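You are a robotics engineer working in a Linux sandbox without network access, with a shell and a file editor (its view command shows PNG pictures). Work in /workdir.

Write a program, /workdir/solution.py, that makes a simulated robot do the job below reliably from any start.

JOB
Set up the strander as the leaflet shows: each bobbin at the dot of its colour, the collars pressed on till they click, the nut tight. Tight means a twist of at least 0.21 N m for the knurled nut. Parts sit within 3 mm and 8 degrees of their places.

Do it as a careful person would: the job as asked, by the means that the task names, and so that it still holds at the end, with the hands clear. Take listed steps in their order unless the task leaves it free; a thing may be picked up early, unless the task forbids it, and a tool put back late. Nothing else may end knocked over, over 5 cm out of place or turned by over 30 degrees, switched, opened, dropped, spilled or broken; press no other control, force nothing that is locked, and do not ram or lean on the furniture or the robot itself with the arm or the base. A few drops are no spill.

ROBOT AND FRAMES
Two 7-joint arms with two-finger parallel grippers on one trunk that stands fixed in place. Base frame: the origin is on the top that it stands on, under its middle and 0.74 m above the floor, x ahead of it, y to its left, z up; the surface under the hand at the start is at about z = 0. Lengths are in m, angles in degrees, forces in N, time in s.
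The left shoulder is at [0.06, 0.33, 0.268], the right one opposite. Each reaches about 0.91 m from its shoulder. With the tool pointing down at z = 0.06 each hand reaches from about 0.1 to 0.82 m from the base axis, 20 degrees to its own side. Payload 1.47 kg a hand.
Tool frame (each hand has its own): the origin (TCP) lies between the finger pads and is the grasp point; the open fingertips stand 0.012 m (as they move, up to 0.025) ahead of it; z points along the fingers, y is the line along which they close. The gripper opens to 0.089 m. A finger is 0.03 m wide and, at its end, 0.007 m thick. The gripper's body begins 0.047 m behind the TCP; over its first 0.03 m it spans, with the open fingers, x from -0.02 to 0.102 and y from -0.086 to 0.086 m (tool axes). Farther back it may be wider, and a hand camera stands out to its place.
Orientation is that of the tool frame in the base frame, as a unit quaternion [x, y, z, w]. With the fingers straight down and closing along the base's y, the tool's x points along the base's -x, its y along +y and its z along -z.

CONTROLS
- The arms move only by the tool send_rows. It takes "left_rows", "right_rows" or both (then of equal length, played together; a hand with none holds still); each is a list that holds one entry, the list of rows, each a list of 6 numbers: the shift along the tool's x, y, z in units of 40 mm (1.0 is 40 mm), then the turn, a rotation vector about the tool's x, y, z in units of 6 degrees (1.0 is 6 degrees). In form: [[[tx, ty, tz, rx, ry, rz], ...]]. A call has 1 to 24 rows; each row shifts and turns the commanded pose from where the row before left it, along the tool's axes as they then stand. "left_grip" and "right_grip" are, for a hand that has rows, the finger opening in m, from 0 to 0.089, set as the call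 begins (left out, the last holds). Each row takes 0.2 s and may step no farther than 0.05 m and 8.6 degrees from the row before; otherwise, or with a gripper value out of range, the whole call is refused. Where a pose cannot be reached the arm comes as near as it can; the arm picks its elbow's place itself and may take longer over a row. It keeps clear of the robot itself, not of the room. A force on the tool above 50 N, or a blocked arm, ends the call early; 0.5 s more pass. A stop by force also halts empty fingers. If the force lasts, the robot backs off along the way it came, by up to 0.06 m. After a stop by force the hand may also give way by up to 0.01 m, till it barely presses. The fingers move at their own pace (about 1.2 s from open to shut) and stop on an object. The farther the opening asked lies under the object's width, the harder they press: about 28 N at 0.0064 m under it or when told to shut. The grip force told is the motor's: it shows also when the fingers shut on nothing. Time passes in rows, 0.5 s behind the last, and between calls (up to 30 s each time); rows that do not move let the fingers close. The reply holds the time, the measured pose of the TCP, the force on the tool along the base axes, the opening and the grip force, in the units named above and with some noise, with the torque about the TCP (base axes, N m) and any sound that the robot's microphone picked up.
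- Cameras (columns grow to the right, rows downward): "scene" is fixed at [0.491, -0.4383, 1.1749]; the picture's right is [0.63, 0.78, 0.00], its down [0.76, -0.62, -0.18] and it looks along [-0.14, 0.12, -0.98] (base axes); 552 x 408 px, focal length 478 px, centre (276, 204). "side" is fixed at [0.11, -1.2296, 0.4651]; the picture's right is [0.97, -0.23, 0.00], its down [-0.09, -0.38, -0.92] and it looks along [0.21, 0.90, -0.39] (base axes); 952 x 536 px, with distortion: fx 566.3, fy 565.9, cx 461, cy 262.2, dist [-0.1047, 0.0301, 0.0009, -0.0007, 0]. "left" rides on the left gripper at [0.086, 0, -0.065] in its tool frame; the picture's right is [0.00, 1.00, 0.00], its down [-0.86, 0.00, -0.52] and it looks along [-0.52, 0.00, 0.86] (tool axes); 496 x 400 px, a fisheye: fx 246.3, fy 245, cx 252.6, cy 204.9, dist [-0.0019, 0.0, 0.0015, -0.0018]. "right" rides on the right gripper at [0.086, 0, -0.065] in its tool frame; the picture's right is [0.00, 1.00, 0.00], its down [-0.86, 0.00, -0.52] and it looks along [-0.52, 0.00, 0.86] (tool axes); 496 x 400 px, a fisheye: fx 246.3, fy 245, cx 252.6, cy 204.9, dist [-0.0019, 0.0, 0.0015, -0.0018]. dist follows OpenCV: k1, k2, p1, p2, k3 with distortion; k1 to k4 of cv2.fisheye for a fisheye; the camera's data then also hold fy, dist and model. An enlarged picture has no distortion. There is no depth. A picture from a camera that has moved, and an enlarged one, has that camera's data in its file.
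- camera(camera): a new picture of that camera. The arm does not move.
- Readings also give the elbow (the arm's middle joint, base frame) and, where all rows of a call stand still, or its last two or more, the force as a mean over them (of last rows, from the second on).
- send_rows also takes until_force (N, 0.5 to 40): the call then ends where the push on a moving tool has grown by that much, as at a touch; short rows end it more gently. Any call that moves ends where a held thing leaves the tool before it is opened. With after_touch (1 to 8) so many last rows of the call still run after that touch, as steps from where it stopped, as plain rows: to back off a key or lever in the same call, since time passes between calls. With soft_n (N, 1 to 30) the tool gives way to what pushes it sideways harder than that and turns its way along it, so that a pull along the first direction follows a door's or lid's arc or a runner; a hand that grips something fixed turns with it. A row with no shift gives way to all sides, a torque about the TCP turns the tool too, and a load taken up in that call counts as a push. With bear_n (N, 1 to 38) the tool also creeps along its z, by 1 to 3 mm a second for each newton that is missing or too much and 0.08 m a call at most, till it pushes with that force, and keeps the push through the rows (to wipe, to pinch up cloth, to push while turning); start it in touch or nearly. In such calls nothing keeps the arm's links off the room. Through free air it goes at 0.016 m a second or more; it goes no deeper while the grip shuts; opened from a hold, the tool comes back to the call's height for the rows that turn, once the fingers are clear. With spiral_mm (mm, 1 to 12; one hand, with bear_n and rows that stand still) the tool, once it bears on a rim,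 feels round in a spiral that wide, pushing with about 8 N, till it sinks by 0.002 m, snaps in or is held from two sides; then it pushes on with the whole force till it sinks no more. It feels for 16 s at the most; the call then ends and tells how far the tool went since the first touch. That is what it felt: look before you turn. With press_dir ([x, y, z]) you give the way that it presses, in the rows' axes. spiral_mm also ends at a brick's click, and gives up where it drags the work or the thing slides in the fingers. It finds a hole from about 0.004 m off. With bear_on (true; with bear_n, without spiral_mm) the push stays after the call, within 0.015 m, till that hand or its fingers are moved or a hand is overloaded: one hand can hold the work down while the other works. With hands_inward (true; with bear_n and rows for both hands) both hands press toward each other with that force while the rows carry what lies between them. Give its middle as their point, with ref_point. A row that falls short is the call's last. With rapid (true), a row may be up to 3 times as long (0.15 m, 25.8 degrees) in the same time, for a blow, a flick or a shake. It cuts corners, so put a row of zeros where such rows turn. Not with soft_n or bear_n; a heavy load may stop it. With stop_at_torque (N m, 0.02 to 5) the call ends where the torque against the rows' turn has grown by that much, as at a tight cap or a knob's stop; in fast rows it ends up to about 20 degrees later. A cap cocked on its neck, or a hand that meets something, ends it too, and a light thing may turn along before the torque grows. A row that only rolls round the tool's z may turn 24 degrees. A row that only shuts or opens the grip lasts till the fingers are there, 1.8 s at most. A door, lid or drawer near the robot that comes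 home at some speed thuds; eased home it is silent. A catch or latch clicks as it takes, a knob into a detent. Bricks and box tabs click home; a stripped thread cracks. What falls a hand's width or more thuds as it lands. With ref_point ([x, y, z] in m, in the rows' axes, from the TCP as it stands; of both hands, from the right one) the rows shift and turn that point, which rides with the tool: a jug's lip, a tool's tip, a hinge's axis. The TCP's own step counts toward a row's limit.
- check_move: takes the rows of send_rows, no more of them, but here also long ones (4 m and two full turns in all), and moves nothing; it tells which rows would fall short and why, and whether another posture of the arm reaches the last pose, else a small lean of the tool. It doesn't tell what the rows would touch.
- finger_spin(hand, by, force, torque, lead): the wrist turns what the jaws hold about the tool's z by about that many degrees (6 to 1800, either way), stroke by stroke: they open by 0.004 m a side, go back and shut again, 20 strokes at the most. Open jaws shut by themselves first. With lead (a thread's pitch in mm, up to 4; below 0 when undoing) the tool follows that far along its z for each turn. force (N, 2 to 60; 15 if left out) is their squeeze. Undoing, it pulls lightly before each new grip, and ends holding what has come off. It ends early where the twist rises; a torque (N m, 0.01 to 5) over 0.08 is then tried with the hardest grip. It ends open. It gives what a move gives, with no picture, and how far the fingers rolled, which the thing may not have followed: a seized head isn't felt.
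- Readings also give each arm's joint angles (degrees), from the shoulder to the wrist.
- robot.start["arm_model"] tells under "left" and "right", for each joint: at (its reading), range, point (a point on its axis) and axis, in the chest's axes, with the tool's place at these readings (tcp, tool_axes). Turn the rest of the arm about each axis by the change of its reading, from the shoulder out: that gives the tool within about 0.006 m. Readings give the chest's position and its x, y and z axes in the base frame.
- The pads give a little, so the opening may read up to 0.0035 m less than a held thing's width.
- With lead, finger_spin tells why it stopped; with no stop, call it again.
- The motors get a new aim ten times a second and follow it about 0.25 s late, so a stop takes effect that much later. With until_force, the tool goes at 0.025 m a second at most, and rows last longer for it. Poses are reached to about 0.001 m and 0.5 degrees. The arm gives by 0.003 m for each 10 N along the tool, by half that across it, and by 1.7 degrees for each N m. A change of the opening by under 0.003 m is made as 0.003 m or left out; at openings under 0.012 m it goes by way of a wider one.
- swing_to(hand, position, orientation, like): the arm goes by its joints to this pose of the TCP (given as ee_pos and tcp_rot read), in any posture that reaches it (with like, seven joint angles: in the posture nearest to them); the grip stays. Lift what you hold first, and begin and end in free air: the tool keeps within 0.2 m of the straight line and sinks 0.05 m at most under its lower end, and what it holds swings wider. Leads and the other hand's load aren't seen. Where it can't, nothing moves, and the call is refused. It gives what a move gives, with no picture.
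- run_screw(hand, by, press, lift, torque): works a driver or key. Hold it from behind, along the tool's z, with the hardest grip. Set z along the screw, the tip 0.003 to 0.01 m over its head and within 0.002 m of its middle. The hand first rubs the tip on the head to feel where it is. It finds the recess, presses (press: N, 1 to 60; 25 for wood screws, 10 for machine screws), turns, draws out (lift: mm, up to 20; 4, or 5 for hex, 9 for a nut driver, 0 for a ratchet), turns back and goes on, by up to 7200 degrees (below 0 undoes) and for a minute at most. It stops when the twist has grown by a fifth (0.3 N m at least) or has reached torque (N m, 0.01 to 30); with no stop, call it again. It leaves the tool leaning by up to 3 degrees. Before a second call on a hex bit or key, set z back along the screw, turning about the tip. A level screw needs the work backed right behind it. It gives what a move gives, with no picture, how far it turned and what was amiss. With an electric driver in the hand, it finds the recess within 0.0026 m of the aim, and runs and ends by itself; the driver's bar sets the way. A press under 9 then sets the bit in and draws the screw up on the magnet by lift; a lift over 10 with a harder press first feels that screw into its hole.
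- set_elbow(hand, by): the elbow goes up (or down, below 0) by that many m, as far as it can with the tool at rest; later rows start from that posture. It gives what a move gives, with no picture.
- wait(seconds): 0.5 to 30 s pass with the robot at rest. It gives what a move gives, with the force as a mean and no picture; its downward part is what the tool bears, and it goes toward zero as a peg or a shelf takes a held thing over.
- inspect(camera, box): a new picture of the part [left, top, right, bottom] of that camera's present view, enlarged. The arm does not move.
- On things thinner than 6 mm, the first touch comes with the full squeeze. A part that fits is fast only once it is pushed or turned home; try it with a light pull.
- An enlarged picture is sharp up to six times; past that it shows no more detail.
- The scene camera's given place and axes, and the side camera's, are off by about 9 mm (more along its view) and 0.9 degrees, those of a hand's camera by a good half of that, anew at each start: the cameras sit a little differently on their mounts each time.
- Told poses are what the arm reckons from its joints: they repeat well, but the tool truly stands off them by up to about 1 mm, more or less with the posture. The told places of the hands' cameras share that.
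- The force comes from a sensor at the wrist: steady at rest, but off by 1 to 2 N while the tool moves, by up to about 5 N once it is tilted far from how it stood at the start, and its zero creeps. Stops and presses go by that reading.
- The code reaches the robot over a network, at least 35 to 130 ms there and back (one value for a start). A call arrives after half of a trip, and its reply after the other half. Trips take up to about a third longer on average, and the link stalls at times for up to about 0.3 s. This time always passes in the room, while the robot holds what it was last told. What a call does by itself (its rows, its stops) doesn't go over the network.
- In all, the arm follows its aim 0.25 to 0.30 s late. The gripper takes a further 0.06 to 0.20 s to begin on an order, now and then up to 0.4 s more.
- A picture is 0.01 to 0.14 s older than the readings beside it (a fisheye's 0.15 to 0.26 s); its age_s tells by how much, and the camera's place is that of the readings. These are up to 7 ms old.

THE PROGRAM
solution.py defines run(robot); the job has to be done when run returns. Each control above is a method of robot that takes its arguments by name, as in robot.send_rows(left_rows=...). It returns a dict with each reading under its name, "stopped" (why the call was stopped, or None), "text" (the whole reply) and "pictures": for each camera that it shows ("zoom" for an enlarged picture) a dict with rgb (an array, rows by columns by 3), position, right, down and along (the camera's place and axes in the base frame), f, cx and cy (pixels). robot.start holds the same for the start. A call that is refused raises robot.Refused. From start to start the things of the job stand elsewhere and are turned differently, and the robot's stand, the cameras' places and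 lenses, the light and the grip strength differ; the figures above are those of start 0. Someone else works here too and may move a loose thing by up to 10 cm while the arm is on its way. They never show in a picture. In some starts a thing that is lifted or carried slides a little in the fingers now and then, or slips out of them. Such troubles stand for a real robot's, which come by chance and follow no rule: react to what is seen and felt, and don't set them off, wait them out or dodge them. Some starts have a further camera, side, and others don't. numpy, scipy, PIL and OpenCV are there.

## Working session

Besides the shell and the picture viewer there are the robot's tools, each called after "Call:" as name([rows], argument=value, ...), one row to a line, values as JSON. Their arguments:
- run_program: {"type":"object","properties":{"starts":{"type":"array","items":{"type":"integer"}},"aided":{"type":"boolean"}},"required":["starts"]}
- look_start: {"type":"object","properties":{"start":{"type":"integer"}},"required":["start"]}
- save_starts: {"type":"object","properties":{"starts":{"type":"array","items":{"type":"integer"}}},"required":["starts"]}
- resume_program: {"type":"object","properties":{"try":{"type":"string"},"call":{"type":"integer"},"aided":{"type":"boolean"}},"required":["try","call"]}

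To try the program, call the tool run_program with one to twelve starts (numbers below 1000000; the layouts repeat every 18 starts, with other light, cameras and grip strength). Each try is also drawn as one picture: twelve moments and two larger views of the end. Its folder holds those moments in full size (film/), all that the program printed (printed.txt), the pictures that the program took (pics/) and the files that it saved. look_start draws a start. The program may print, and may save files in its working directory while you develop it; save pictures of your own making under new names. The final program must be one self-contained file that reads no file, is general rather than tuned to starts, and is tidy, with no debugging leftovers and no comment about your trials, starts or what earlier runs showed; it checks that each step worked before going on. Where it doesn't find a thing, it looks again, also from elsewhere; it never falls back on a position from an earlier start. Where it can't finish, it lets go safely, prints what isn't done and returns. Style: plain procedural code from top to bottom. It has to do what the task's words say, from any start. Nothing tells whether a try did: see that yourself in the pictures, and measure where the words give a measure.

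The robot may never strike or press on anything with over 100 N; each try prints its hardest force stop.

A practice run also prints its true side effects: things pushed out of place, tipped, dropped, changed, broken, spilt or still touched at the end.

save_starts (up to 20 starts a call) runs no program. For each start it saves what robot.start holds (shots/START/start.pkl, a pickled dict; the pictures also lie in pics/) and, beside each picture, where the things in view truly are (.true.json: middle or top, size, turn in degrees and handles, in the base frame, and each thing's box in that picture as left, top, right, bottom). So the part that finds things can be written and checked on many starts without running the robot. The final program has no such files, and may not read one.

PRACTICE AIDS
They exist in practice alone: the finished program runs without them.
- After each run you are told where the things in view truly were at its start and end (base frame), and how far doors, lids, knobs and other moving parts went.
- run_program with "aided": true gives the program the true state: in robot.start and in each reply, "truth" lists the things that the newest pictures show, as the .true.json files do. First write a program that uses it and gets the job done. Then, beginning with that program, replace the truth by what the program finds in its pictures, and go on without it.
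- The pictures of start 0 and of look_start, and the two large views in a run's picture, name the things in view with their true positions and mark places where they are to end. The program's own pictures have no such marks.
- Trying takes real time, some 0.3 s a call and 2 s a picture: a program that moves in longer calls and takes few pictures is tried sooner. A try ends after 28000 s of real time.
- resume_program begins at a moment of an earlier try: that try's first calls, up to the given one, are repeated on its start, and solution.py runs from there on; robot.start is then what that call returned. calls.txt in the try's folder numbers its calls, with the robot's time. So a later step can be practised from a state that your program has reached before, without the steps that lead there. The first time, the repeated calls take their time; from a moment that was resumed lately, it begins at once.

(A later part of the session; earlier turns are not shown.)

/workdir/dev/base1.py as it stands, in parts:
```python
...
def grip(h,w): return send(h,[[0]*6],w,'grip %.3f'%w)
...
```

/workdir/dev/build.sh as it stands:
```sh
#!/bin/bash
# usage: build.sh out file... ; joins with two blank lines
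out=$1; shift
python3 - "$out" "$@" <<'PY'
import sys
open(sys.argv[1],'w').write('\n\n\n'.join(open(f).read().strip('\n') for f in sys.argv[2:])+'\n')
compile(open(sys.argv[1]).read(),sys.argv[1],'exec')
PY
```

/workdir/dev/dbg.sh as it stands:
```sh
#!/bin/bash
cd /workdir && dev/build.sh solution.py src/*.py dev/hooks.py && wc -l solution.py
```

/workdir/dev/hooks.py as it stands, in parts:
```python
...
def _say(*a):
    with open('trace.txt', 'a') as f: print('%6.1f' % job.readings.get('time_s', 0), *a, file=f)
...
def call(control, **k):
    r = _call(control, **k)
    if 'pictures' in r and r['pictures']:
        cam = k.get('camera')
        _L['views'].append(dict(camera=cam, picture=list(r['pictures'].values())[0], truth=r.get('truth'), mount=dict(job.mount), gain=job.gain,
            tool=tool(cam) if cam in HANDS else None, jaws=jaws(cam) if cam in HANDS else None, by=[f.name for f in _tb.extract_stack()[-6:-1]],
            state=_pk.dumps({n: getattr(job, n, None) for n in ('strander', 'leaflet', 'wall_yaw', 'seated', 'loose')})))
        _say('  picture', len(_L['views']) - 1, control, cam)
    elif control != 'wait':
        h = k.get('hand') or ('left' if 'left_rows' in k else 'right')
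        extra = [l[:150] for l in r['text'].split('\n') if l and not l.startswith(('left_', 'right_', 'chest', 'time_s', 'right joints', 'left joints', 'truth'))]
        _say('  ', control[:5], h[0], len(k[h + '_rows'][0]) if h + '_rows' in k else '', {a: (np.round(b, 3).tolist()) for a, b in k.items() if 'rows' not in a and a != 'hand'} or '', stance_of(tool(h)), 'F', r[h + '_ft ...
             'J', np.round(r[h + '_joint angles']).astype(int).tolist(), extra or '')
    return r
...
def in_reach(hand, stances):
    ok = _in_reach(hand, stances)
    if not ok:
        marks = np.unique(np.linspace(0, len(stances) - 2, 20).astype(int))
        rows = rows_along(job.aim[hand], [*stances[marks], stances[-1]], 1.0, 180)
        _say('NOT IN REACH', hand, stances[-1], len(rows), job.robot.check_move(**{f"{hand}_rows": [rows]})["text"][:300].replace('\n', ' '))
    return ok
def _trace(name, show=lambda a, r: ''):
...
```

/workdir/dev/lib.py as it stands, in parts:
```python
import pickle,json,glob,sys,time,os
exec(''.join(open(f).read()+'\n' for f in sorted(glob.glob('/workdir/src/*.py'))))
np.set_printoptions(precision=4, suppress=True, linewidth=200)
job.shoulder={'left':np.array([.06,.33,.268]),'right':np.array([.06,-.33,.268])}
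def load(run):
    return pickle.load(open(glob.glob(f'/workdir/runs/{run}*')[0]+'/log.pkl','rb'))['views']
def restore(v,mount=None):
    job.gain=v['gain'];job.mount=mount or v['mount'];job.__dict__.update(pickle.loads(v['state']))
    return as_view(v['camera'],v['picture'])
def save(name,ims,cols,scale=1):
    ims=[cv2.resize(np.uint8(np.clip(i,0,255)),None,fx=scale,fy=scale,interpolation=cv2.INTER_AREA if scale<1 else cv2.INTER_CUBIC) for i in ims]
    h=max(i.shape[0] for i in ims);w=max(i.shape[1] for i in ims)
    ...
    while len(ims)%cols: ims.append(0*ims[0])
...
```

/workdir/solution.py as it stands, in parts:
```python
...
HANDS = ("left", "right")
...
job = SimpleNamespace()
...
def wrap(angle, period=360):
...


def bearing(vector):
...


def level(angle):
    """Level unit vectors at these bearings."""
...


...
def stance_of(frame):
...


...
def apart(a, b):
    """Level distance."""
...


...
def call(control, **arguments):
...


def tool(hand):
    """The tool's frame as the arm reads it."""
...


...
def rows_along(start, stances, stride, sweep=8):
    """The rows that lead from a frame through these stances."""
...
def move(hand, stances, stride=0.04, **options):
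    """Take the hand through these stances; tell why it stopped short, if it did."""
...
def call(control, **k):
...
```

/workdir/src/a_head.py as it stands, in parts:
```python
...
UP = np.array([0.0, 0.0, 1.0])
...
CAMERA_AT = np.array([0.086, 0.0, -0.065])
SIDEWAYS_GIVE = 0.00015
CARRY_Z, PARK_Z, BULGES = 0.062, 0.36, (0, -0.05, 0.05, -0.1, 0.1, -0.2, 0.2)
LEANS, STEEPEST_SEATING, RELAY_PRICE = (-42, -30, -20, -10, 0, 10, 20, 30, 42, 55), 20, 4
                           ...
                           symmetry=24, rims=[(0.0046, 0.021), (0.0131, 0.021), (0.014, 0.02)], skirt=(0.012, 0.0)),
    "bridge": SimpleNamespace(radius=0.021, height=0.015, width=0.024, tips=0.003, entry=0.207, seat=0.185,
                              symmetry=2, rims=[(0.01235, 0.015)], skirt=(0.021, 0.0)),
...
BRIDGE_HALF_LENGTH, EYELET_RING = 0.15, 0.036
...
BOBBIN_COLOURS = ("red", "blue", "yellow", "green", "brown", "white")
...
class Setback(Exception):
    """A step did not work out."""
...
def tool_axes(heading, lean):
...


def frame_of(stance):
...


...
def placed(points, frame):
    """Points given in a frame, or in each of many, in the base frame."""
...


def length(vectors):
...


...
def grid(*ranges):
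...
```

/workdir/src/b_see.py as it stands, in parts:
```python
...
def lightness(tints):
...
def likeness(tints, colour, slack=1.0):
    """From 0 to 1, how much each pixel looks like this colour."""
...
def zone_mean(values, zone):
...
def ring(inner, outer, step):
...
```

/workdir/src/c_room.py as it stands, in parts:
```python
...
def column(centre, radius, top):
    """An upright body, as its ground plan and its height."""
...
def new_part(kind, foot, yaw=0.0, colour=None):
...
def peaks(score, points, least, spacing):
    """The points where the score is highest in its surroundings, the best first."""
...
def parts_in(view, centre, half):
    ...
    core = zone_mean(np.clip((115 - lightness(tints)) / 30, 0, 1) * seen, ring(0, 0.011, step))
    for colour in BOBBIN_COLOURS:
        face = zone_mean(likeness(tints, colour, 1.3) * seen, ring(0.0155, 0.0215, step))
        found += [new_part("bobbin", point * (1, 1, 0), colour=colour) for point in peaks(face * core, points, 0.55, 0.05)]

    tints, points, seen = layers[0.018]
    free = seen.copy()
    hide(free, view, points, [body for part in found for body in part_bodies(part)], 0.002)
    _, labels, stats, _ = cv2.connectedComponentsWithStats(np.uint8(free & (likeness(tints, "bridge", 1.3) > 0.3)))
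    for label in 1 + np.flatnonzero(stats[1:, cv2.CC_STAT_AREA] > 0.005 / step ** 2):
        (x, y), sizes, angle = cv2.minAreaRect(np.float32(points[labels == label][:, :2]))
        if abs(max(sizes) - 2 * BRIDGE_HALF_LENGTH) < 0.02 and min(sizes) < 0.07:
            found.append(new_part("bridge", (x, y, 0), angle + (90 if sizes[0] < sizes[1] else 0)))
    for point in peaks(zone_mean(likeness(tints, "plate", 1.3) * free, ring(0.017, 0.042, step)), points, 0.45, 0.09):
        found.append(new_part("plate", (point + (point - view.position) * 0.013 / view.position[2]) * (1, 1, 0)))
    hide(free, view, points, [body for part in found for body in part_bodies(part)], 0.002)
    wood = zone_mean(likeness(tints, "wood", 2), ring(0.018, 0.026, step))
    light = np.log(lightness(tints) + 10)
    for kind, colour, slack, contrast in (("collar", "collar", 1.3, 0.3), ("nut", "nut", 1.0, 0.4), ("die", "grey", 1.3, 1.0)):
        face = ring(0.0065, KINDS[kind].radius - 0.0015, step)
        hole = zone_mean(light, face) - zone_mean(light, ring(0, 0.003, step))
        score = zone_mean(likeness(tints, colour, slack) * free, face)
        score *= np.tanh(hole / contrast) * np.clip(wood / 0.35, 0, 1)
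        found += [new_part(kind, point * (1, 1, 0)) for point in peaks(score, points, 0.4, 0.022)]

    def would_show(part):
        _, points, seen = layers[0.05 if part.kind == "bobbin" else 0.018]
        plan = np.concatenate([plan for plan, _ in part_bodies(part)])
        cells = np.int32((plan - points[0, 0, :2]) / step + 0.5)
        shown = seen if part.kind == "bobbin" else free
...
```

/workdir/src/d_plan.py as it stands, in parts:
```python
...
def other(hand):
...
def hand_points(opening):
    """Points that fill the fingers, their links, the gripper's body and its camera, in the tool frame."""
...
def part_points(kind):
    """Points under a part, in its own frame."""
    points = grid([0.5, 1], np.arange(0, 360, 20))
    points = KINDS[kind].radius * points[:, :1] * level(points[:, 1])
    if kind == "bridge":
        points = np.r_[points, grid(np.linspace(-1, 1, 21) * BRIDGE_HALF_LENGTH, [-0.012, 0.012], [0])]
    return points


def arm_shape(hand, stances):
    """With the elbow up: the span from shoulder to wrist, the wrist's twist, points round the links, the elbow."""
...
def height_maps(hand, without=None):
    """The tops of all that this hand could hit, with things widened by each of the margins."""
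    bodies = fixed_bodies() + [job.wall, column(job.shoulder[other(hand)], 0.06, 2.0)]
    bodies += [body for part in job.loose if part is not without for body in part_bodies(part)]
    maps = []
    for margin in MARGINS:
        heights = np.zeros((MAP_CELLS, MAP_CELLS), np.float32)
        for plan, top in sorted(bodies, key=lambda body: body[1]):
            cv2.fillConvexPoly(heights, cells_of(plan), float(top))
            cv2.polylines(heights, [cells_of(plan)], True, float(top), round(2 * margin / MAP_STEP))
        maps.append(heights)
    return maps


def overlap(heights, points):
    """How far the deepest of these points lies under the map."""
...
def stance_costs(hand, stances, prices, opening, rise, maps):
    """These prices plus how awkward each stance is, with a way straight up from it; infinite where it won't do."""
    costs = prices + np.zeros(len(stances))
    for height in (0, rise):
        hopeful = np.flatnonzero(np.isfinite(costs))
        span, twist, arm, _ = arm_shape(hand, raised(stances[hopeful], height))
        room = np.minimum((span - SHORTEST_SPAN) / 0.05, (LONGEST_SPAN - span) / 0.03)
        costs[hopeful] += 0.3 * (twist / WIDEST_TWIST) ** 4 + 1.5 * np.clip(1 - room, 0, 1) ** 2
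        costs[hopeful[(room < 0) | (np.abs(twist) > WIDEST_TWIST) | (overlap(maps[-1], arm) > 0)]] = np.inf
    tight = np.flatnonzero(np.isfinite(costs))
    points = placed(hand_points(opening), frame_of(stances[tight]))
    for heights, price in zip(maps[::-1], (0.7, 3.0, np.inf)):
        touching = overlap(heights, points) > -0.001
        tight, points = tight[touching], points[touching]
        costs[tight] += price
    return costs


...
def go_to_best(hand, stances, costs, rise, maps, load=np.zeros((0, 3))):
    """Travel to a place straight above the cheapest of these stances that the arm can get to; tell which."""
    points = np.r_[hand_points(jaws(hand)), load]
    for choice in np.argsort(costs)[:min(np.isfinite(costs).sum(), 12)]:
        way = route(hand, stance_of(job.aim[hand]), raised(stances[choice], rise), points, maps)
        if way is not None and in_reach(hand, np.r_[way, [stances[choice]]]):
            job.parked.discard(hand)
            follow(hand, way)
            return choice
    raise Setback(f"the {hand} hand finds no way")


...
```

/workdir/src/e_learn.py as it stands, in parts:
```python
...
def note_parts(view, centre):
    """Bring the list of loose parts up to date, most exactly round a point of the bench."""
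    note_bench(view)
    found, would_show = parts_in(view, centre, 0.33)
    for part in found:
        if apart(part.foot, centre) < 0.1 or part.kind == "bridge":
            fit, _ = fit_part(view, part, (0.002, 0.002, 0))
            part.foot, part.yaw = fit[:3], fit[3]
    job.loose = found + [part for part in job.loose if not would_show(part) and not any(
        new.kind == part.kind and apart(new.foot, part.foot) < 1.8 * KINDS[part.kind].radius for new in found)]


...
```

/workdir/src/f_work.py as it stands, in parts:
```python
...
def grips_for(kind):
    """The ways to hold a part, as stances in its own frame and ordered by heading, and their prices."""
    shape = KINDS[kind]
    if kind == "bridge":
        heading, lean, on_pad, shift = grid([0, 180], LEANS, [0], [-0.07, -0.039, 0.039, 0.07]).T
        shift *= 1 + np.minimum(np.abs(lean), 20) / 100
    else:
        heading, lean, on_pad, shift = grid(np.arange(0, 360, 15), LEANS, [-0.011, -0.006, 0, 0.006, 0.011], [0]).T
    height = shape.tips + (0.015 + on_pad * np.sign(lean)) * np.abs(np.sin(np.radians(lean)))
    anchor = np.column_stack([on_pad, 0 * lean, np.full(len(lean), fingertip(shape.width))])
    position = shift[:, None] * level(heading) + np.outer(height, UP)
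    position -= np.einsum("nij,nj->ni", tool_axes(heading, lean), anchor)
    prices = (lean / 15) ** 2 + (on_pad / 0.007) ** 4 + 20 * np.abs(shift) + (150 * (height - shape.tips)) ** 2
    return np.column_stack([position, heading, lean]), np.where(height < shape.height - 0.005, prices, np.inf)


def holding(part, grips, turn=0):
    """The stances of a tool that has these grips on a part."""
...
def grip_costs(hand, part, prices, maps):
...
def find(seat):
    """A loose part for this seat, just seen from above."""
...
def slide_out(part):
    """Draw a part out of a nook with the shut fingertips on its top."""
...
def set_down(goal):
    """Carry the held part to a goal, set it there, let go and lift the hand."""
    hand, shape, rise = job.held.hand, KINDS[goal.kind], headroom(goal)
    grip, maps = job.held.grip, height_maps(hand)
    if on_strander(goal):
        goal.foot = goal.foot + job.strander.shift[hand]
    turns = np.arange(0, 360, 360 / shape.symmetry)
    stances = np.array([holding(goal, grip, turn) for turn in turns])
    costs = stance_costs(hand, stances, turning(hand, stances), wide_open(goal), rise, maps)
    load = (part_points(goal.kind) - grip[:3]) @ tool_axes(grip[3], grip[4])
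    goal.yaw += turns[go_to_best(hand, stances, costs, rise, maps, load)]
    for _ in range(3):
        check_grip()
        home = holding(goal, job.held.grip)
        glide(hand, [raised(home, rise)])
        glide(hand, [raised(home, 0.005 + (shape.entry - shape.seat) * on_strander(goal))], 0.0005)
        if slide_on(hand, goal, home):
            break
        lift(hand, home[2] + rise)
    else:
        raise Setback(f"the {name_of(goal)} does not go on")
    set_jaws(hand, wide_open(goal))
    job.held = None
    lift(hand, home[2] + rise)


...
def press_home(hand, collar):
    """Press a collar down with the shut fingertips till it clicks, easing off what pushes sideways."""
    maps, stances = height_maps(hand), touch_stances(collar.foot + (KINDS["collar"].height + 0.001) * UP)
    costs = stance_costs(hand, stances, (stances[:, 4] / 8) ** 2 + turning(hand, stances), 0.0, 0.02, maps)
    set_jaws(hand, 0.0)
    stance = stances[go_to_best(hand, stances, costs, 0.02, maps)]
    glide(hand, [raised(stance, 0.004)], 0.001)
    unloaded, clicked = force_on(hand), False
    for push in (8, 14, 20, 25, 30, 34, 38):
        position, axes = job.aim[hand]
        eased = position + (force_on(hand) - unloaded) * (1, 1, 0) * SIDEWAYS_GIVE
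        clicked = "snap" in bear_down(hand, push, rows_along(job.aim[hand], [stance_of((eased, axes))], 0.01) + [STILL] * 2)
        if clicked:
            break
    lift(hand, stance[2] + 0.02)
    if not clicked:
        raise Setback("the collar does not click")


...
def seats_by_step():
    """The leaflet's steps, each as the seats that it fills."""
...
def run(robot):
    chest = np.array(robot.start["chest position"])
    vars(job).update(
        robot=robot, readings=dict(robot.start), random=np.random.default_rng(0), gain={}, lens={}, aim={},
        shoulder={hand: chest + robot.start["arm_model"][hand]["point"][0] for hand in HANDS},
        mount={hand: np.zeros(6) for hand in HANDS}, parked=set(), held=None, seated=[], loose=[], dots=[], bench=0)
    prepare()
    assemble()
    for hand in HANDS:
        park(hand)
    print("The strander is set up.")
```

```bash
cd /workdir; cat > dev/z_exp1.py <<'E'
import re
def run(robot):
    np.set_printoptions(precision=3, suppress=True, linewidth=200)
    chest = np.array(robot.start["chest position"])
    vars(job).update(robot=robot, readings=dict(robot.start), aim={},shoulder={hand: chest + robot.start["arm_model"][hand]["point"][0] for hand in HANDS})
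    for h in HANDS: job.aim[h]=tool(h)
    def polar(h,az,r,z,tw=0):
        s=job.shoulder[h]; st=stance_of(job.aim[h]); a0=bearing(st[:3]-s)
        t0=wrap(st[3]-a0)
        P=np.linspace([a0,apart(st,s),st[2],t0],[az,r,z,tw],20)
        way=np.array([[*(s[:2]+p[1]*level(p[0])[:2]),p[2],p[0]+p[3],0] for p in P])
        move(h,way); call('set_elbow',hand=h,by=0.15)
    polar('left',95,0.42,0.36)
    polar('right',60,0.5,0.36)
    sl=job.shoulder['left']
    for az,r in ((95,0.42),(95,0.55),(60,0.5),(135,0.5),(160,0.5)):
        polar('left',az,r,0.36)
        print('park',az,r,np.round(job.readings['left_joint angles']))
        for b in (-10,-40,-70):
            out=[]
            for hd in (60,150):
              for z in (0.03,0.11,0.2,0.27):
                way=[np.r_[(sl+d*level(float(b)))[:2],z,hd,0] for d in np.arange(0.30,0.09,-0.01)]
                rows=rows_along(job.aim['right'],way,1.0,180)
                t=robot.check_move(right_rows=[rows])['text']
                m=re.search(r'\(row (\d+): ([^;]*)',t)
                out.append('%d%s'%(round(31-int(m[1])),'' if 'other arm' in m[2] else '*') if m else '-')
            print('   bearing',b,out)
E
dev/build.sh solution.py src/*.py dev/z_exp1.py
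```

```text
(no output)
```

Call:
run_program(starts=[2], aided=true)

```text
start 2: the program ran to its end; ended at 49 s after 135 calls; force stops 0; side effects: none; picture: runs/017_start2/film.png
truly, at the start (base frame, m): red core bobbin middle [0.421, 0.155, 0.025], turned 151.0 degrees; blue core bobbin middle [0.233, 0.125, 0.025], turned -145.0 degrees; yellow core bobbin middle [0.347, 0.313, 0.025], turned -119.0 degrees; green core bobbin middle [0.586, 0.277, 0.025], turned -120.0 degrees; brown core bobbin middle [0.219, 0.272, 0.025], turned 3.0 degrees; white core bobbin middle [0.333, 0.212, 0.025], turned -117.0 degrees; lay plate middle [0.451, -0.234, 0.009], turned 11.0 degrees; die bridge middle [0.327, -0.555, 0.008], turned -157.0 degrees; closing die middle [0.363, -0.426, 0.011], turned -140.0 degrees; locking collar middle [0.184, -0.094, 0.008], turned 123.0 degrees; locking collar middle [0.184, -0.269, 0.008], turned 37.0 degrees; locking collar middle [0.29, -0.369, 0.008], turned 172.0 degrees; locking collar middle [0.304, -0.238, 0.008], turned 160.0 degrees; locking collar middle [0.297, -0.294, 0.008], turned 149.0 degrees; locking collar middle [0.353, -0.298, 0.008], turned 145.0 degrees; knurled nut middle [0.488, -0.346, 0.011], turned 22.0 degrees
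truly, at the end (base frame, m): red core bobbin middle [0.421, 0.155, 0.025], turned 151.0 degrees; blue core bobbin middle [0.233, 0.125, 0.025], turned -145.0 degrees; yellow core bobbin middle [0.347, 0.313, 0.025], turned -119.0 degrees; green core bobbin middle [0.586, 0.277, 0.025], turned -120.0 degrees; brown core bobbin middle [0.219, 0.272, 0.025], turned 3.0 degrees; white core bobbin middle [0.333, 0.212, 0.025], turned -117.0 degrees; lay plate middle [0.451, -0.234, 0.009], turned 11.0 degrees; die bridge middle [0.327, -0.555, 0.008], turned -157.0 degrees; closing die middle [0.363, -0.426, 0.011], turned -140.0 degrees; locking collar middle [0.184, -0.094, 0.008], turned 123.0 degrees; locking collar middle [0.184, -0.269, 0.008], turned 37.0 degrees; locking collar middle [0.29, -0.369, 0.008], turned 172.0 degrees; locking collar middle [0.304, -0.238, 0.008], turned 160.0 degrees; locking collar middle [0.297, -0.294, 0.008], turned 149.0 degrees; locking collar middle [0.353, -0.298, 0.008], turned 145.0 degrees; knurled nut middle [0.488, -0.346, 0.011], turned 22.0 degrees
park 95 0.42 [-82. -12. -11. 108.  -2.  84.   2.]
   bearing -10 ['18', '18', '21', '21', '17', '18', '23', '22']
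   bearing -40 ['15', '16', '18', '20', '17*', '17', '19', '23']
   bearing -70 ['12*', '14', '17', '18', '12*', '14', '15', '17']
park 95 0.55 [-84.  16. -14.  76.   4.  88.  -3.]
   bearing -10 ['17', '18', '21', '21', '17', '17', '24', '22']
   bearing -40 ['15*', '15', '17', '15', '17*', '17', '19', '17']
   bearing -70 ['12*', '11', '16', '14', '12*', '12', '14', '12']
park 60 0.5 [-60.   4.  -0.  90.   0.  85.   0.]
   bearing -10 ['18', '18', '18', '19', '17', '18', '20', '22']
   bearing -40 ['16', '18', '21', '20', '17', '16', '23', '22']
   bearing -70 ['12', '13', '19', '17', '12', '13', '17', '16']
park 135 0.5 [-104.    5.  -33.   90.    3.   85.   -2.]
   bearing -10 ['15', '17', '21', '20', '17*', '16', '23', '22']
   bearing -40 ['15*', '14*', '15', '14', '17*', '17', '17', '17']
   bearing -70 ['12*', '11', '13', '14', '12*', '12', '13', '12']
park 160 0.5 [-116.    6.  -47.   90.    4.   86.   -3.]
   bearing -10 ['15*', '15', '19', '18', '17*', '15', '21', '21']
   bearing -40 ['15*', '15', '14', '11', '17*', '17', '16', '14']
   bearing -70 ['12*', '11*', '12', '13', '12*', '11*', '14', '11']
```

```bash
cd /workdir; python3 - <<'E'
def edit(p,*pairs):
    s=open(p).read()
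    for a,b in pairs:
        assert a in s,(p,a)
        s=s.replace(a,b,1)
    open(p,'w').write(s)
edit('src/a_head.py',('radius=0.021, height=0.015, width=0.024, tips=0.003','radius=0.021, height=0.015, width=0.042, tips=0.003'),
 ('SIDEWAYS_GIVE = 0.00015\n','SIDEWAYS_GIVE, PARKED_RADIUS = 0.0002, 0.145\n'))
edit('src/f_work.py',('''    if kind == "bridge":
        heading, lean, on_pad, shift = grid([0, 180], LEANS, [0], [-0.07, -0.039, 0.039, 0.07]).T
        shift *= 1 + np.minimum(np.abs(lean), 20) / 100
    else:
        heading, lean, on_pad, shift = grid(np.arange(0, 360, 15), LEANS, [-0.011, -0.006, 0, 0.006, 0.011], [0]).T
''','''    heading, lean, on_pad = grid(np.arange(0, 360, 15), LEANS, [-0.011, -0.006, 0, 0.006, 0.011]).T
'''),
('''    position = shift[:, None] * level(heading) + np.outer(height, UP)
    position -= np.einsum("nij,nj->ni", tool_axes(heading, lean), anchor)
    prices = (lean / 15) ** 2 + (on_pad / 0.007) ** 4 + 20 * np.abs(shift) + (150 * (height - shape.tips)) ** 2
''','''    position = np.outer(height, UP) - np.einsum("nij,nj->ni", tool_axes(heading, lean), anchor)
    prices = (lean / 15) ** 2 + (on_pad / 0.007) ** 4 + (150 * (height - shape.tips)) ** 2
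    if kind == "bridge":
        off_line = np.abs(wrap(heading, 180))
        prices = np.where((off_line <= 15) & (lean >= -30), prices + off_line / 15, np.inf)
'''),
("    load = (part_points(goal.kind) - grip[:3]) @","    load = (part_points(goal.kind) - 0.01 * UP - grip[:3]) @"),
("for push in (8, 14, 20, 25, 30, 34, 38):","for push in (10, 18, 25, 30, 34, 38):"),
("seated=[], loose=[], dots=[], bench=0)","seated=[], loose=[], dots=[], bench=0, snags=[])"))
edit('src/d_plan.py',("column(job.shoulder[other(hand)], 0.06, 2.0)","column(job.shoulder[other(hand)], PARKED_RADIUS, 2.0)"),
('''    costs = prices + np.zeros(len(stances))
''','''    costs = prices + np.zeros(len(stances))
    for snagged, place in job.snags:
        costs += 3 * (snagged == hand) * (apart(stances, place) < 0.06)
'''),
('''    raise Setback(f"the {hand} hand finds no way")''','''    job.snags.append((hand, stances[costs.argmin()]))
    raise Setback(f"the {hand} hand finds no way")'''))
edit('src/c_room.py',('''    _, labels, stats, _ = cv2.connectedComponentsWithStats(np.uint8(free & (likeness(tints, "bridge", 1.3) > 0.3)))
    for label in 1 + np.flatnonzero(stats[1:, cv2.CC_STAT_AREA] > 0.005 / step ** 2):
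        (x, y), sizes, angle = cv2.minAreaRect(np.float32(points[labels == label][:, :2]))
        if abs(max(sizes) - 2 * BRIDGE_HALF_LENGTH) < 0.02 and min(sizes) < 0.07:
            found.append(new_part("bridge", (x, y, 0), angle + (90 if sizes[0] < sizes[1] else 0)))
''','''    yellow = free & (likeness(tints, "bridge", 1.3) > 0.3)
    for point in peaks(zone_mean(yellow, ring(0.014, 0.02, step)), points, 0.8, 0.05):
        bar = points[yellow & (np.abs(apart(points, point) - 0.06) < 0.03)] - point
        along = level(2 * bearing(bar)).sum(0)
        if length(along) * step ** 2 > 0.0012:
            found.append(new_part("bridge", point * (1, 1, 0), bearing(along) / 2))
'''))
edit('src/e_learn.py',("""        if apart(part.foot, centre) < 0.1 or part.kind == "bridge":""","""        if apart(part.foot, centre) < 0.1:"""))
edit('dev/hooks.py',("""        _say('NOT IN REACH', hand, stances[-1], len(rows), job.robot.check_move(**{f"{hand}_rows": [rows]})["text"][:300].replace('\\n', ' '))""",
"""        t = job.robot.check_move(**{f"{hand}_rows": [rows]})["text"]
        _say('NOT IN REACH', hand, stances[-1], len(rows), t[t.find('(row'):][:90].replace('\\n', ' '))"""),
("'left joints', 'truth'))]","'left joints', 'truth', 'hardest', 'stops so'))]"))
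E
cat dev/t6.py; cat dev/t1.py; cat dev/mkworld.py
```

```text
exec(open('/workdir/dev/lib.py').read())
W=pickle.load(open('dev/worlds.pkl','rb'))
def dry(L,world):
    vars(job).update(copy.deepcopy(world));job.seated=[];job.random=np.random.default_rng(0);t0=time.time()
    global spindles_by_colour
    spindles_by_colour=lambda:dict(zip(BOBBIN_COLOURS,np.random.default_rng(L).permutation(6)))
    msg=''
    for step in seats_by_step():
        while step:
            seat=step.pop(0)
            try:
                for k in range(3):
                    part,hand,costs,goal=plan([p for p in job.loose if name_of(p)==name_of(seat)],seat)
                    if not np.isfinite(costs.min()): raise Setback()
                    g=grips_for(part.kind)[0][costs.argmin()];maps=height_maps(hand)
                    job.loose=[p for p in job.loose if p is not part];maps=height_maps(hand)
                    turns=np.arange(0,360,360/KINDS[part.kind].symmetry);st=np.array([holding(goal,g,t) for t in turns])
                    c=stance_costs(hand,st,0,wide_open(goal),headroom(goal),maps);a=raised(holding(part,g),headroom(part))
                    job.readings={f'{hand}_joint angles':[0]*6+[wrap(a[3]-bearing(a[:3]-job.shoulder[hand]))*np.sign(job.shoulder[hand][1])]}
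                    pts=np.r_[hand_points(KINDS[part.kind].width),(part_points(goal.kind)-g[:3])@tool_axes(g[3],g[4])]
                    for n,i in enumerate(np.argsort(c)[:min(12,np.isfinite(c).sum())]):
                        way=route(hand,a,raised(st[i],headroom(goal)),pts,maps)
                        if way is not None:break
                    else: msg+=f' NOROUTE[{name_of(seat)[:3]} {hand}]';print(a,st[c.argmin()]) if len(sys.argv)>1 else 0
                    if abs(g[4])>10 or not on_strander(goal) or costs.min()>5: msg+=f" {name_of(seat)[:3]}:{hand[0]}{g[4]:.0f}({costs.min():.0f}){'' if on_strander(goal) else '>'}"
                    if on_strander(goal): job.seated.append(goal);break
                    job.loose.append(goal)
            except Setback as e:
                msg+=f' FAIL[{name_of(seat)}]';seat.setbacks+=1
                if seat.setbacks<2: step.append(seat)
    print(L,msg,'%.0fs'%(time.time()-t0),flush=True)
if __name__=='__main__':
  for L in (map(int,sys.argv[1:]) if sys.argv[1:] else range(18)): dry(L,W[L])
exec(open('/workdir/dev/lib.py').read())
LAY=pickle.load(open('dev/lay.pkl','rb'));ref=pickle.load(open('dev/str.pkl','rb'))
_peaks=peaks;SC={}
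def peaks(score,points,least,spacing):
    for p in _peaks(score,points,least,spacing):
        SC['last'].append(float(score[(points==p).all(-1)][0]));yield p
stat={};lines=[];crops=[]
for n in sorted(int(d[6:]) for d in glob.glob('shots/*')):
    d=f'shots/{n}';s=pickle.load(open(d+'/start.pkl','rb'))
    job.gain={};job.mount={};job.seated=[];job.bench=0
    cams=('scene',)+HANDS
    job.gain={c:balance(c,s['pictures'][c]) for c in cams}
    V=[as_view(c,s['pictures'][c]) for c in cams]
    F=[strander_in(v) for v in V];sc,c,yaw=max(F,key=lambda f:f[0]);job.strander=SimpleNamespace(centre=c,yaw=yaw)
    ok=find_leaflet(V)
    for v in V: note_bench(v)
    w=(wall_body()[0][0]-c[:2])@level(job.wall_yaw)[:2]
    T=LAY[n%18];msg=''
    for v in V[1:]:
        SC['last']=[];found,ws=parts_in(v,v.position,0.45)
        for p,sc_ in zip([p for p in found if p.kind!='bridge'],SC['last']):
            m=[apart(t['centre'],p.foot) for t in T if t['name'].split()[-1]==p.kind and (not p.colour or t['name'].startswith(p.colour))]
            stat.setdefault((p.colour or p.kind,min(m)<0.03),[]).append(sc_)
            if min(m)>0.03: msg+=f' FALSE {name_of(p)} {sc_:.2f}';crops.append(flatten(v,p.foot,KINDS[p.kind].height,.05,.001)[0])
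        for t in T:
            p=new_part(t['name'].split()[-1],np.array(t['centre'])*(1,1,0),t['yaw'])
            if ws(p) and not any(f.kind==p.kind and apart(f.foot,p.foot)<0.03 for f in found): msg+=f" MISS {t['name'][:12]} {apart(p.foot,v.position):.2f}";crops.append(flatten(v,p.foot,KINDS[p.kind].height,.05,.001)[0])
    lines.append(f"{n}:w{w:.2f}{msg}")
print(' | '.join(lines))
for k,v in sorted(stat.items()): print(k,len(v),np.percentile(v,[0,10,50,100]).round(2))
save('m.png',crops,12)
exec(open('/workdir/dev/lib.py').read())
LAY=pickle.load(open('dev/lay.pkl','rb'));ref=pickle.load(open('dev/str.pkl','rb'));W={}
for L in range(18):
    s=pickle.load(open(f'shots/{L}/start.pkl','rb'));job.gain={};job.mount={};job.seated=[];job.bench=0
    cams=('scene',)+HANDS;job.gain={c:balance(c,s['pictures'][c]) for c in cams}
    V=[as_view(c,s['pictures'][c]) for c in cams]
    # shift each view so that parts land on the truth
    sc,c,yaw=max([strander_in(v) for v in V],key=lambda f:f[0]);job.strander=SimpleNamespace(centre=c,yaw=yaw);find_leaflet(V)
    cs=[]
    for v in V[1:]:
        found,_=parts_in(v,v.position,0.45);d=[]
        for p in found:
            m=sorted([np.array(t['centre'])*(1,1,0)-p.foot for t in LAY[L] if t['name'].split()[-1]==p.kind],key=length)[0]
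            if length(m)<0.03:d.append(m)
        if d: v.position=v.position+np.median(d,0);cs.append(strander_in(v))
    sc,c,yaw=max(cs,key=lambda f:f[0]);job.strander=SimpleNamespace(centre=c,yaw=0 if L==15 else 90);find_leaflet(V)
    for v in V: note_bench(v)
    parts=[]
    for t in LAY[L]:
        k=t['name'].split()[-1];p=new_part(k,np.array(t['centre'])*(1,1,0),t['yaw'],t['name'].split()[0] if k=='bobbin' else None)
        if not any(apart(q.foot,p.foot)<0.01 for q in parts): parts.append(p)
    W[L]=dict(strander=job.strander,leaflet=job.leaflet,wall_yaw=job.wall_yaw,wall=wall_body(),bench=job.bench,bench_points=job.bench_points,loose=parts)
    print(L,c,len(parts),end=' | ')
pickle.dump(W,open('dev/worlds.pkl','wb'))
```

```bash
cd /workdir; sed -i "s/for p,sc_ in zip(\[p for p in found if p.kind!='bridge'\],SC\['last'\]):/for p,sc_ in zip(found,SC['last']):/; s/^print(' | '.join(lines))/print(' | '.join(l for l in lines if ' ' in l))/" dev/t1.py; sed -i "s/job.seated=\[\];job.random/job.seated=[];job.snags=[];job.random/" dev/t6.py; (python3 dev/t1.py > /tmp/t1.txt 2>&1 &) ; python3 dev/t6.py; sleep 20; cat /tmp/t1.txt
```

```text
0  FAIL[collar] FAIL[collar] 6s
1  col:r-10(7) 4s
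2  5s
3  6s
4  col:l-10(16)> 7s
5  blu:l-20(5) bro:l-20(5) bri:r-10(8) die:r-20(6) 5s
6  5s
7  6s
8  blu:l-20(5) 6s
9  6s
10  5s
11  4s
12  FAIL[collar] FAIL[collar] 4s
13  FAIL[collar] FAIL[collar] 5s
14  6s
15  yel:r42(17)> bro:l20(9)> whi:r20(5) 6s
16  6s
17  bro:l-20(6) col:r-42(18)> 5s
```

```bash
cd /workdir; sleep 45; cat /tmp/t1.txt; cat > /tmp/p.py <<'E'
exec(open('/workdir/dev/lib.py').read())
W=pickle.load(open('dev/worlds.pkl','rb'));ims=[]
for L in (0,12,13,4,17,5):
    vars(job).update(copy.deepcopy(W[L]));job.seated=[];job.snags=[]
    PARKED_RADIUS=0.06
    m=height_maps('left')[0]
    im=np.uint8(255*np.clip(m/0.25,0,1)**0.4);im=cv2.applyColorMap(im,cv2.COLORMAP_VIRIDIS)[...,::-1].copy()
    im=im[200:1000,520:1000]
    for p in job.loose:
        if p.kind!='bobbin':
            d=min(apart(p.foot,s) for s in job.shoulder.values())
            if d<0.2: print(L,p.kind,p.foot,round(d,3))
    cv2.putText(im,str(L),(5,30),0,1,(255,0,0),2);ims.append(im)
save('m.png',ims,6,0.55)
E
python3 /tmp/p.py
```

```text
2:w0.45 MISS locking coll 0.40 FALSE bridge 0.97 FALSE bridge 0.96 FALSE bridge 0.92 FALSE bridge 0.91 | 4:w0.46 FALSE bridge 0.85 FALSE bridge 0.81 | 12:w0.45 FALSE bridge 0.82 | 19:w0.45 MISS locking coll 0.43 | 20:w0.46 FALSE bridge 0.98 FALSE bridge 0.96 FALSE bridge 0.90 | 22:w0.44 MISS locking coll 0.29 FALSE bridge 0.81 FALSE bridge 0.81 | 31:w0.46 MISS locking coll 0.46 MISS locking coll 0.40 | 36:w0.44 MISS closing die 0.44 MISS closing die 0.44 | 37:w0.42 MISS locking coll 0.43 | 38:w0.45 FALSE bridge 0.98 FALSE bridge 0.93 FALSE bridge 0.86 | 1000:w0.45 MISS green core b 0.29 MISS white core b 0.12
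('blue', np.True_) 37 [0.6  0.7  0.9  0.97]
('bridge', np.False_) 15 [0.81 0.81 0.91 0.98]
('bridge', np.True_) 44 [0.87 1.   1.   1.  ]
('brown', np.True_) 26 [0.58 0.86 0.94 0.97]
('collar', np.True_) 350 [0.41 0.64 0.89 0.97]
('die', np.True_) 38 [0.48 0.55 0.79 0.91]
('green', np.True_) 34 [0.63 0.82 0.88 0.94]
('nut', np.True_) 40 [0.42 0.54 0.77 0.88]
('plate', np.True_) 58 [0.48 0.67 0.74 0.81]
('red', np.True_) 57 [0.6  0.75 0.88 0.95]
('white', np.True_) 53 [0.57 0.68 0.87 0.96]
('yellow', np.True_) 42 [0.71 0.82 0.91 0.97]
0 collar [ 0.235 -0.374  0.   ] 0.18
12 collar [ 0.24  -0.371  0.   ] 0.185
13 collar [ 0.216 -0.335  0.   ] 0.156
4 collar [ 0.21  -0.222  0.   ] 0.185
17 collar [ 0.231 -0.263  0.   ] 0.184
5 die [ 0.167 -0.299  0.   ] 0.111
```

View /workdir/pics/m.png

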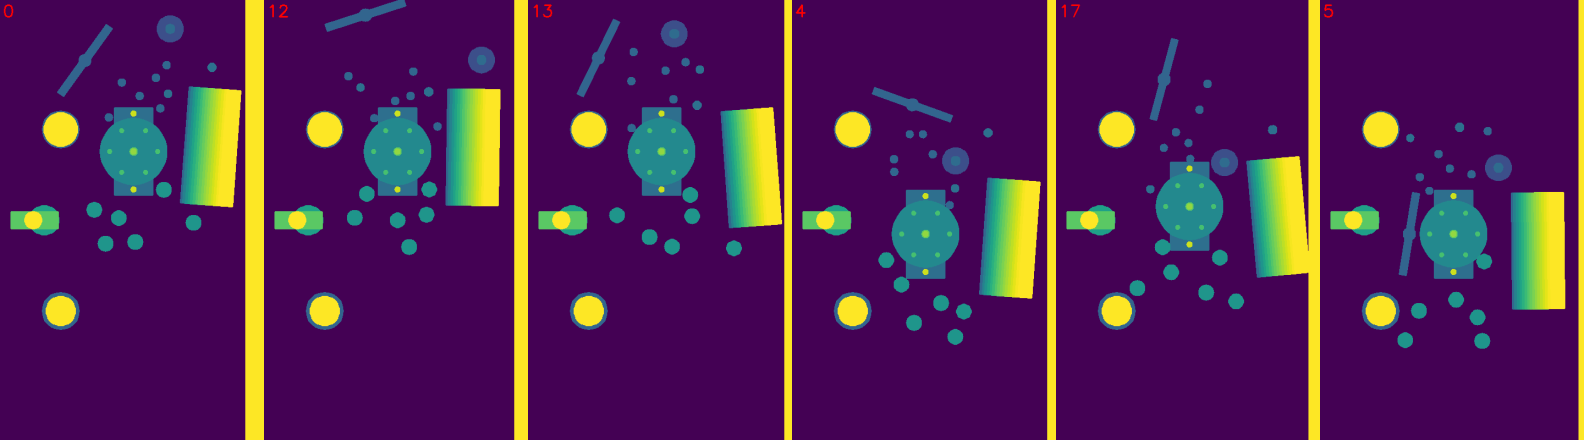

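```bash
cd /workdir; python3 - <<'E'
def edit(p,*pairs):
    s=open(p).read()
    for a,b in pairs:
        assert a in s,(p,a)
        s=s.replace(a,b,1)
    open(p,'w').write(s)
edit('src/c_room.py',('''    for point in peaks(zone_mean(yellow, ring(0.014, 0.02, step)), points, 0.8, 0.05):
''','''    light = np.log(lightness(tints) + 10)
    boss = ring(0.014, 0.02, step)
    hole = zone_mean(light, boss) - zone_mean(light, ring(0, 0.01, step))
    for point in peaks(zone_mean(yellow, boss) ** 2 * np.tanh(hole / 0.2), points, 0.5, 0.16):
'''),('''    light = np.log(lightness(tints) + 10)
    for kind,''','''    for kind,'''))
E
(python3 dev/t1.py > /tmp/t1.txt 2>&1 &)
cat > /tmp/p.py <<'E'
exec(open('/workdir/dev/lib.py').read())
W=pickle.load(open('dev/worlds.pkl','rb'))
spindles_by_colour=lambda:dict(zip(BOBBIN_COLOURS,range(6)))
class Stop(Exception):pass
def park(h): pass
def set_jaws(h,o): pass
def go_to_best(hand,stances,costs,rise,maps):
    print('   slide',hand,stances[costs.argmin()],costs.min().round(1));raise Stop
for L in (0,12,13,4,17,1):
  for full in (0,1):
    vars(job).update(copy.deepcopy(W[L]));job.seated=[];job.snags=[];job.random=np.random.default_rng(0)
    steps=seats_by_step()
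    if full: job.seated=steps[0];job.loose=[p for p in job.loose if p.kind!='bobbin']
    g,pr=grips_for('collar')
    C=[(min((grip_costs(h,p,pr,height_maps(h,p)).min(),h,g[grip_costs(h,p,pr,height_maps(h,p)).argmin()][3:].tolist()) for h in HANDS),p) for p in job.loose if p.kind=='collar']
    c,p=max(C,key=lambda c:c[0][0]);print(L,'full' if full else 'empty',c,p.foot)
    try: slide_out(p)
    except Stop: pass
    except Setback as e: print('   ',e)
E
python3 /tmp/p.py; sleep 100; cat /tmp/t1.txt | head -5
```

```text
0 empty (np.float64(10.53723991877274), 'right', [315.0, -10.0]) [ 0.235 -0.374  0.   ]
   slide right [  0.2259  -0.3733   0.0425 210.      10.    ] 6.1
0 full (np.float64(11.108080771312636), 'right', [135.0, 10.0]) [ 0.235 -0.374  0.   ]
   slide right [  0.2259  -0.3733   0.0425 210.      10.    ] 6.1
12 empty (np.float64(inf), 'left', [0.0, -42.0]) [ 0.24  -0.371  0.   ]
   slide right [  0.235   -0.3707   0.0425  15.     -10.    ] 6.8
12 full (np.float64(inf), 'left', [0.0, -42.0]) [ 0.24  -0.371  0.   ]
   slide right [  0.2309  -0.3703   0.0425 210.      10.    ] 7.2
13 empty (np.float64(inf), 'left', [0.0, -42.0]) [ 0.216 -0.335  0.   ]
    no hand can get at the collar
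13 full (np.float64(inf), 'left', [0.0, -42.0]) [ 0.216 -0.335  0.   ]
    no hand can get at the collar
4 empty (np.float64(10.701008506998814), 'left', [285.0, -10.0]) [ 0.413 -0.055  0.   ]
   slide left [  0.4145  -0.0625   0.0425 315.      10.    ] 2.1
4 full (np.float64(10.701008506998814), 'left', [285.0, -10.0]) [ 0.413 -0.055  0.   ]
   slide left [  0.4145  -0.0625   0.0425 315.      10.    ] 5.8
17 empty (np.float64(12.92619840246195), 'right', [60.0, -42.0]) [ 0.327 -0.223  0.   ]
   slide right [  0.3212  -0.2194   0.0445 315.     -30.    ] 10.1
17 full (np.float64(12.92619840246195), 'right', [60.0, -42.0]) [ 0.327 -0.223  0.   ]
   slide right [  0.3212  -0.2194   0.0445 315.     -30.    ] 10.1
1 empty (np.float64(4.991830246285349), 'right', [120.0, -10.0]) [ 0.278 -0.424  0.   ]
   slide right [  0.2778  -0.4172   0.0445 285.     -30.    ] 5.7
1 full (np.float64(4.991830246285349), 'right', [120.0, -10.0]) [ 0.278 -0.424  0.   ]
   slide right [  0.2778  -0.4172   0.0445 285.     -30.    ] 5.7
```

```bash
cd /workdir; cat > /tmp/p.py <<'E'
exec(open('/workdir/dev/lib.py').read())
W=pickle.load(open('dev/worlds.pkl','rb'))
for L in (0,12,13,4,17,1):
    w=W[L];c=w['strander'].centre
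    p=min((p for p in w['loose'] if p.kind=='collar'),key=lambda p:apart(p.foot,c))
    print(L,c,p.foot,apart(p.foot,c).round(4))
LAY=pickle.load(open('dev/lay.pkl','rb'))
print([ (t['name'],t['centre']) for t in LAY[13] if 'collar' in t['name']])
E
python3 /tmp/p.py; cat /tmp/t1.txt | head -5
```

```text
0 [ 0.325 -0.25   0.   ] [ 0.235 -0.374  0.   ] 0.1532
12 [ 0.325 -0.25   0.   ] [ 0.24  -0.371  0.   ] 0.1479
13 [ 0.325 -0.25   0.   ] [ 0.216 -0.335  0.   ] 0.1382
4 [0.325 0.05  0.   ] [ 0.413 -0.055  0.   ] 0.137
17 [ 0.325 -0.05   0.   ] [ 0.327 -0.223  0.   ] 0.173
1 [ 0.325 -0.25   0.   ] [ 0.474 -0.32   0.   ] 0.1646
[('locking collar', [0.216, -0.335, 0.008]), ('locking collar', [0.215, -0.506, 0.008]), ('locking collar', [0.223, -0.612, 0.008]), ('locking collar', [0.368, -0.44, 0.008]), ('locking collar', [0.339, -0.544, 0.008]), ('locking collar', [0.412, -0.575, 0.008])]
2:w0.45 MISS locking coll 0.40 | 19:w0.45 MISS locking coll 0.43 | 22:w0.44 MISS locking coll 0.29 | 31:w0.46 MISS locking coll 0.46 MISS locking coll 0.40 | 36:w0.44 MISS closing die 0.44 MISS closing die 0.44 | 37:w0.42 MISS locking coll 0.43 | 1000:w0.45 MISS green core b 0.29 MISS white core b 0.12
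('blue', np.True_) 37 [0.6  0.7  0.9  0.97]
('bridge', np.True_) 44 [0.76 1.   1.   1.  ]
('brown', np.True_) 26 [0.58 0.86 0.94 0.97]
('collar', np.True_) 350 [0.41 0.64 0.89 0.97]
```

```bash
cd /workdir; ls shots/13/pics; python3 - <<'E'
import cv2,numpy as np
a=[cv2.imread(f'/workdir/shots/{n}/pics/000_right.png') for n in (13,12,0)]
cv2.imwrite('/workdir/pics/m.png',np.hstack(a))
E
```

```text
000_left.json
000_left.png
000_left.true.json
000_right.json
000_right.png
000_right.true.json
000_scene.json
000_scene.png
000_scene.true.json
000_side.json
000_side.png
000_side.true.json
```

View /workdir/pics/m.png

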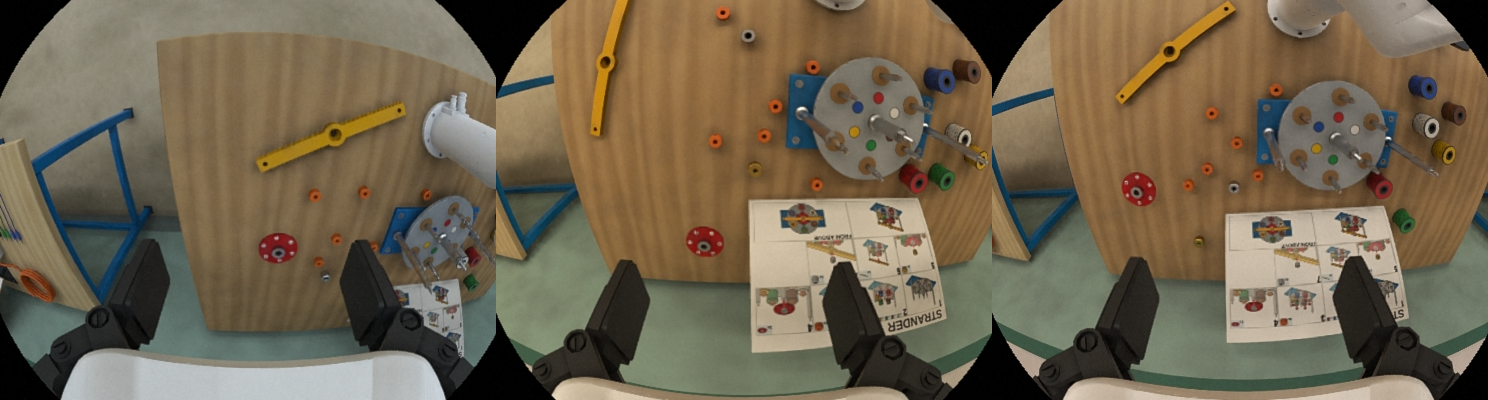

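```bash
cd /workdir; cat > /tmp/p.py <<'E'
exec(open('/workdir/dev/lib.py').read())
W=pickle.load(open('dev/worlds.pkl','rb'))
spindles_by_colour=lambda:dict(zip(BOBBIN_COLOURS,range(6)))
for L,xy in ((13,(0.216,-0.335)),(12,(0.24,-0.371))):
 for full in (0,1):
    vars(job).update(copy.deepcopy(W[L]));job.seated=[];job.snags=[]
    steps=seats_by_step()
    if full: job.seated=steps[0];job.loose=[p for p in job.loose if p.kind!='bobbin']
    p=min(job.loose,key=lambda p:apart(p.foot,xy))
    g,pr=grips_for('collar');st=holding(p,g);maps=height_maps('right',p)
    span,tw,arm,_=arm_shape('right',st);oa=overlap(maps[-1],arm)
    for op in (0.034,0.030):
      oh=overlap(maps[0],placed(hand_points(op),frame_of(st)))
      ok=np.flatnonzero((oh<-0.001)&np.isfinite(pr))
      print(L,full,op,len(ok))
      for i in ok[np.argsort(-span[ok])][:4]: print('    ',g[i,3:],'price %.1f span %.3f twist %.0f arm %.3f'%(pr[i],span[i],tw[i],oa[i]))
E
python3 /tmp/p.py
```

```text
13 0 0.034 28
     [255. -10.] price 1.0 span 0.119 twist 25 arm 0.044
     [255. -10.] price 6.6 span 0.114 twist 26 arm 0.044
     [90. 10.] price 6.6 span 0.109 twist -142 arm 0.045
     [270. -10.] price 6.6 span 0.109 twist 38 arm 0.045
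13 0 0.03 27
     [255. -10.] price 1.0 span 0.119 twist 25 arm 0.044
     [255. -10.] price 6.6 span 0.114 twist 26 arm 0.044
     [90. 10.] price 6.6 span 0.109 twist -142 arm 0.045
     [270. -10.] price 6.6 span 0.109 twist 38 arm 0.045
13 1 0.034 23
     [90.  0.] price 0.5 span 0.076 twist -132 arm 0.054
     [270.   0.] price 0.5 span 0.076 twist 48 arm 0.054
     [105.   0.] price 6.1 span 0.076 twist -114 arm 0.054
     [75.  0.] price 0.5 span 0.075 twist -147 arm 0.054
13 1 0.03 22
     [90.  0.] price 0.5 span 0.076 twist -132 arm 0.054
     [270.   0.] price 0.5 span 0.076 twist 48 arm 0.054
     [105.   0.] price 6.1 span 0.076 twist -114 arm 0.054
     [255.   0.] price 0.5 span 0.075 twist 33 arm 0.054
12 0 0.034 6
     [165.   0.] price 6.1 span 0.099 twist 20 arm 0.054
     [345.   0.] price 6.1 span 0.099 twist -160 arm 0.054
     [180.  10.] price 7.0 span 0.065 twist 47 arm 0.110
     [  0. -10.] price 7.0 span 0.065 twist -133 arm 0.110
12 0 0.03 6
     [165.   0.] price 6.1 span 0.099 twist 20 arm 0.054
     [345.   0.] price 6.1 span 0.099 twist -160 arm 0.054
     [180.  10.] price 7.0 span 0.065 twist 47 arm 0.110
     [  0. -10.] price 7.0 span 0.065 twist -133 arm 0.110
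12 1 0.034 5
     [345.   0.] price 6.1 span 0.099 twist -160 arm 0.054
     [  0. -10.] price 7.0 span 0.065 twist -133 arm 0.110
     [180.  10.] price 7.0 span 0.065 twist 47 arm 0.110
     [165.  10.] price 7.0 span 0.056 twist 27 arm 0.112
12 1 0.03 5
     [345.   0.] price 6.1 span 0.099 twist -160 arm 0.054
     [  0. -10.] price 7.0 span 0.065 twist -133 arm 0.110
     [180.  10.] price 7.0 span 0.065 twist 47 arm 0.110
     [165.  10.] price 7.0 span 0.056 twist 27 arm 0.112
```

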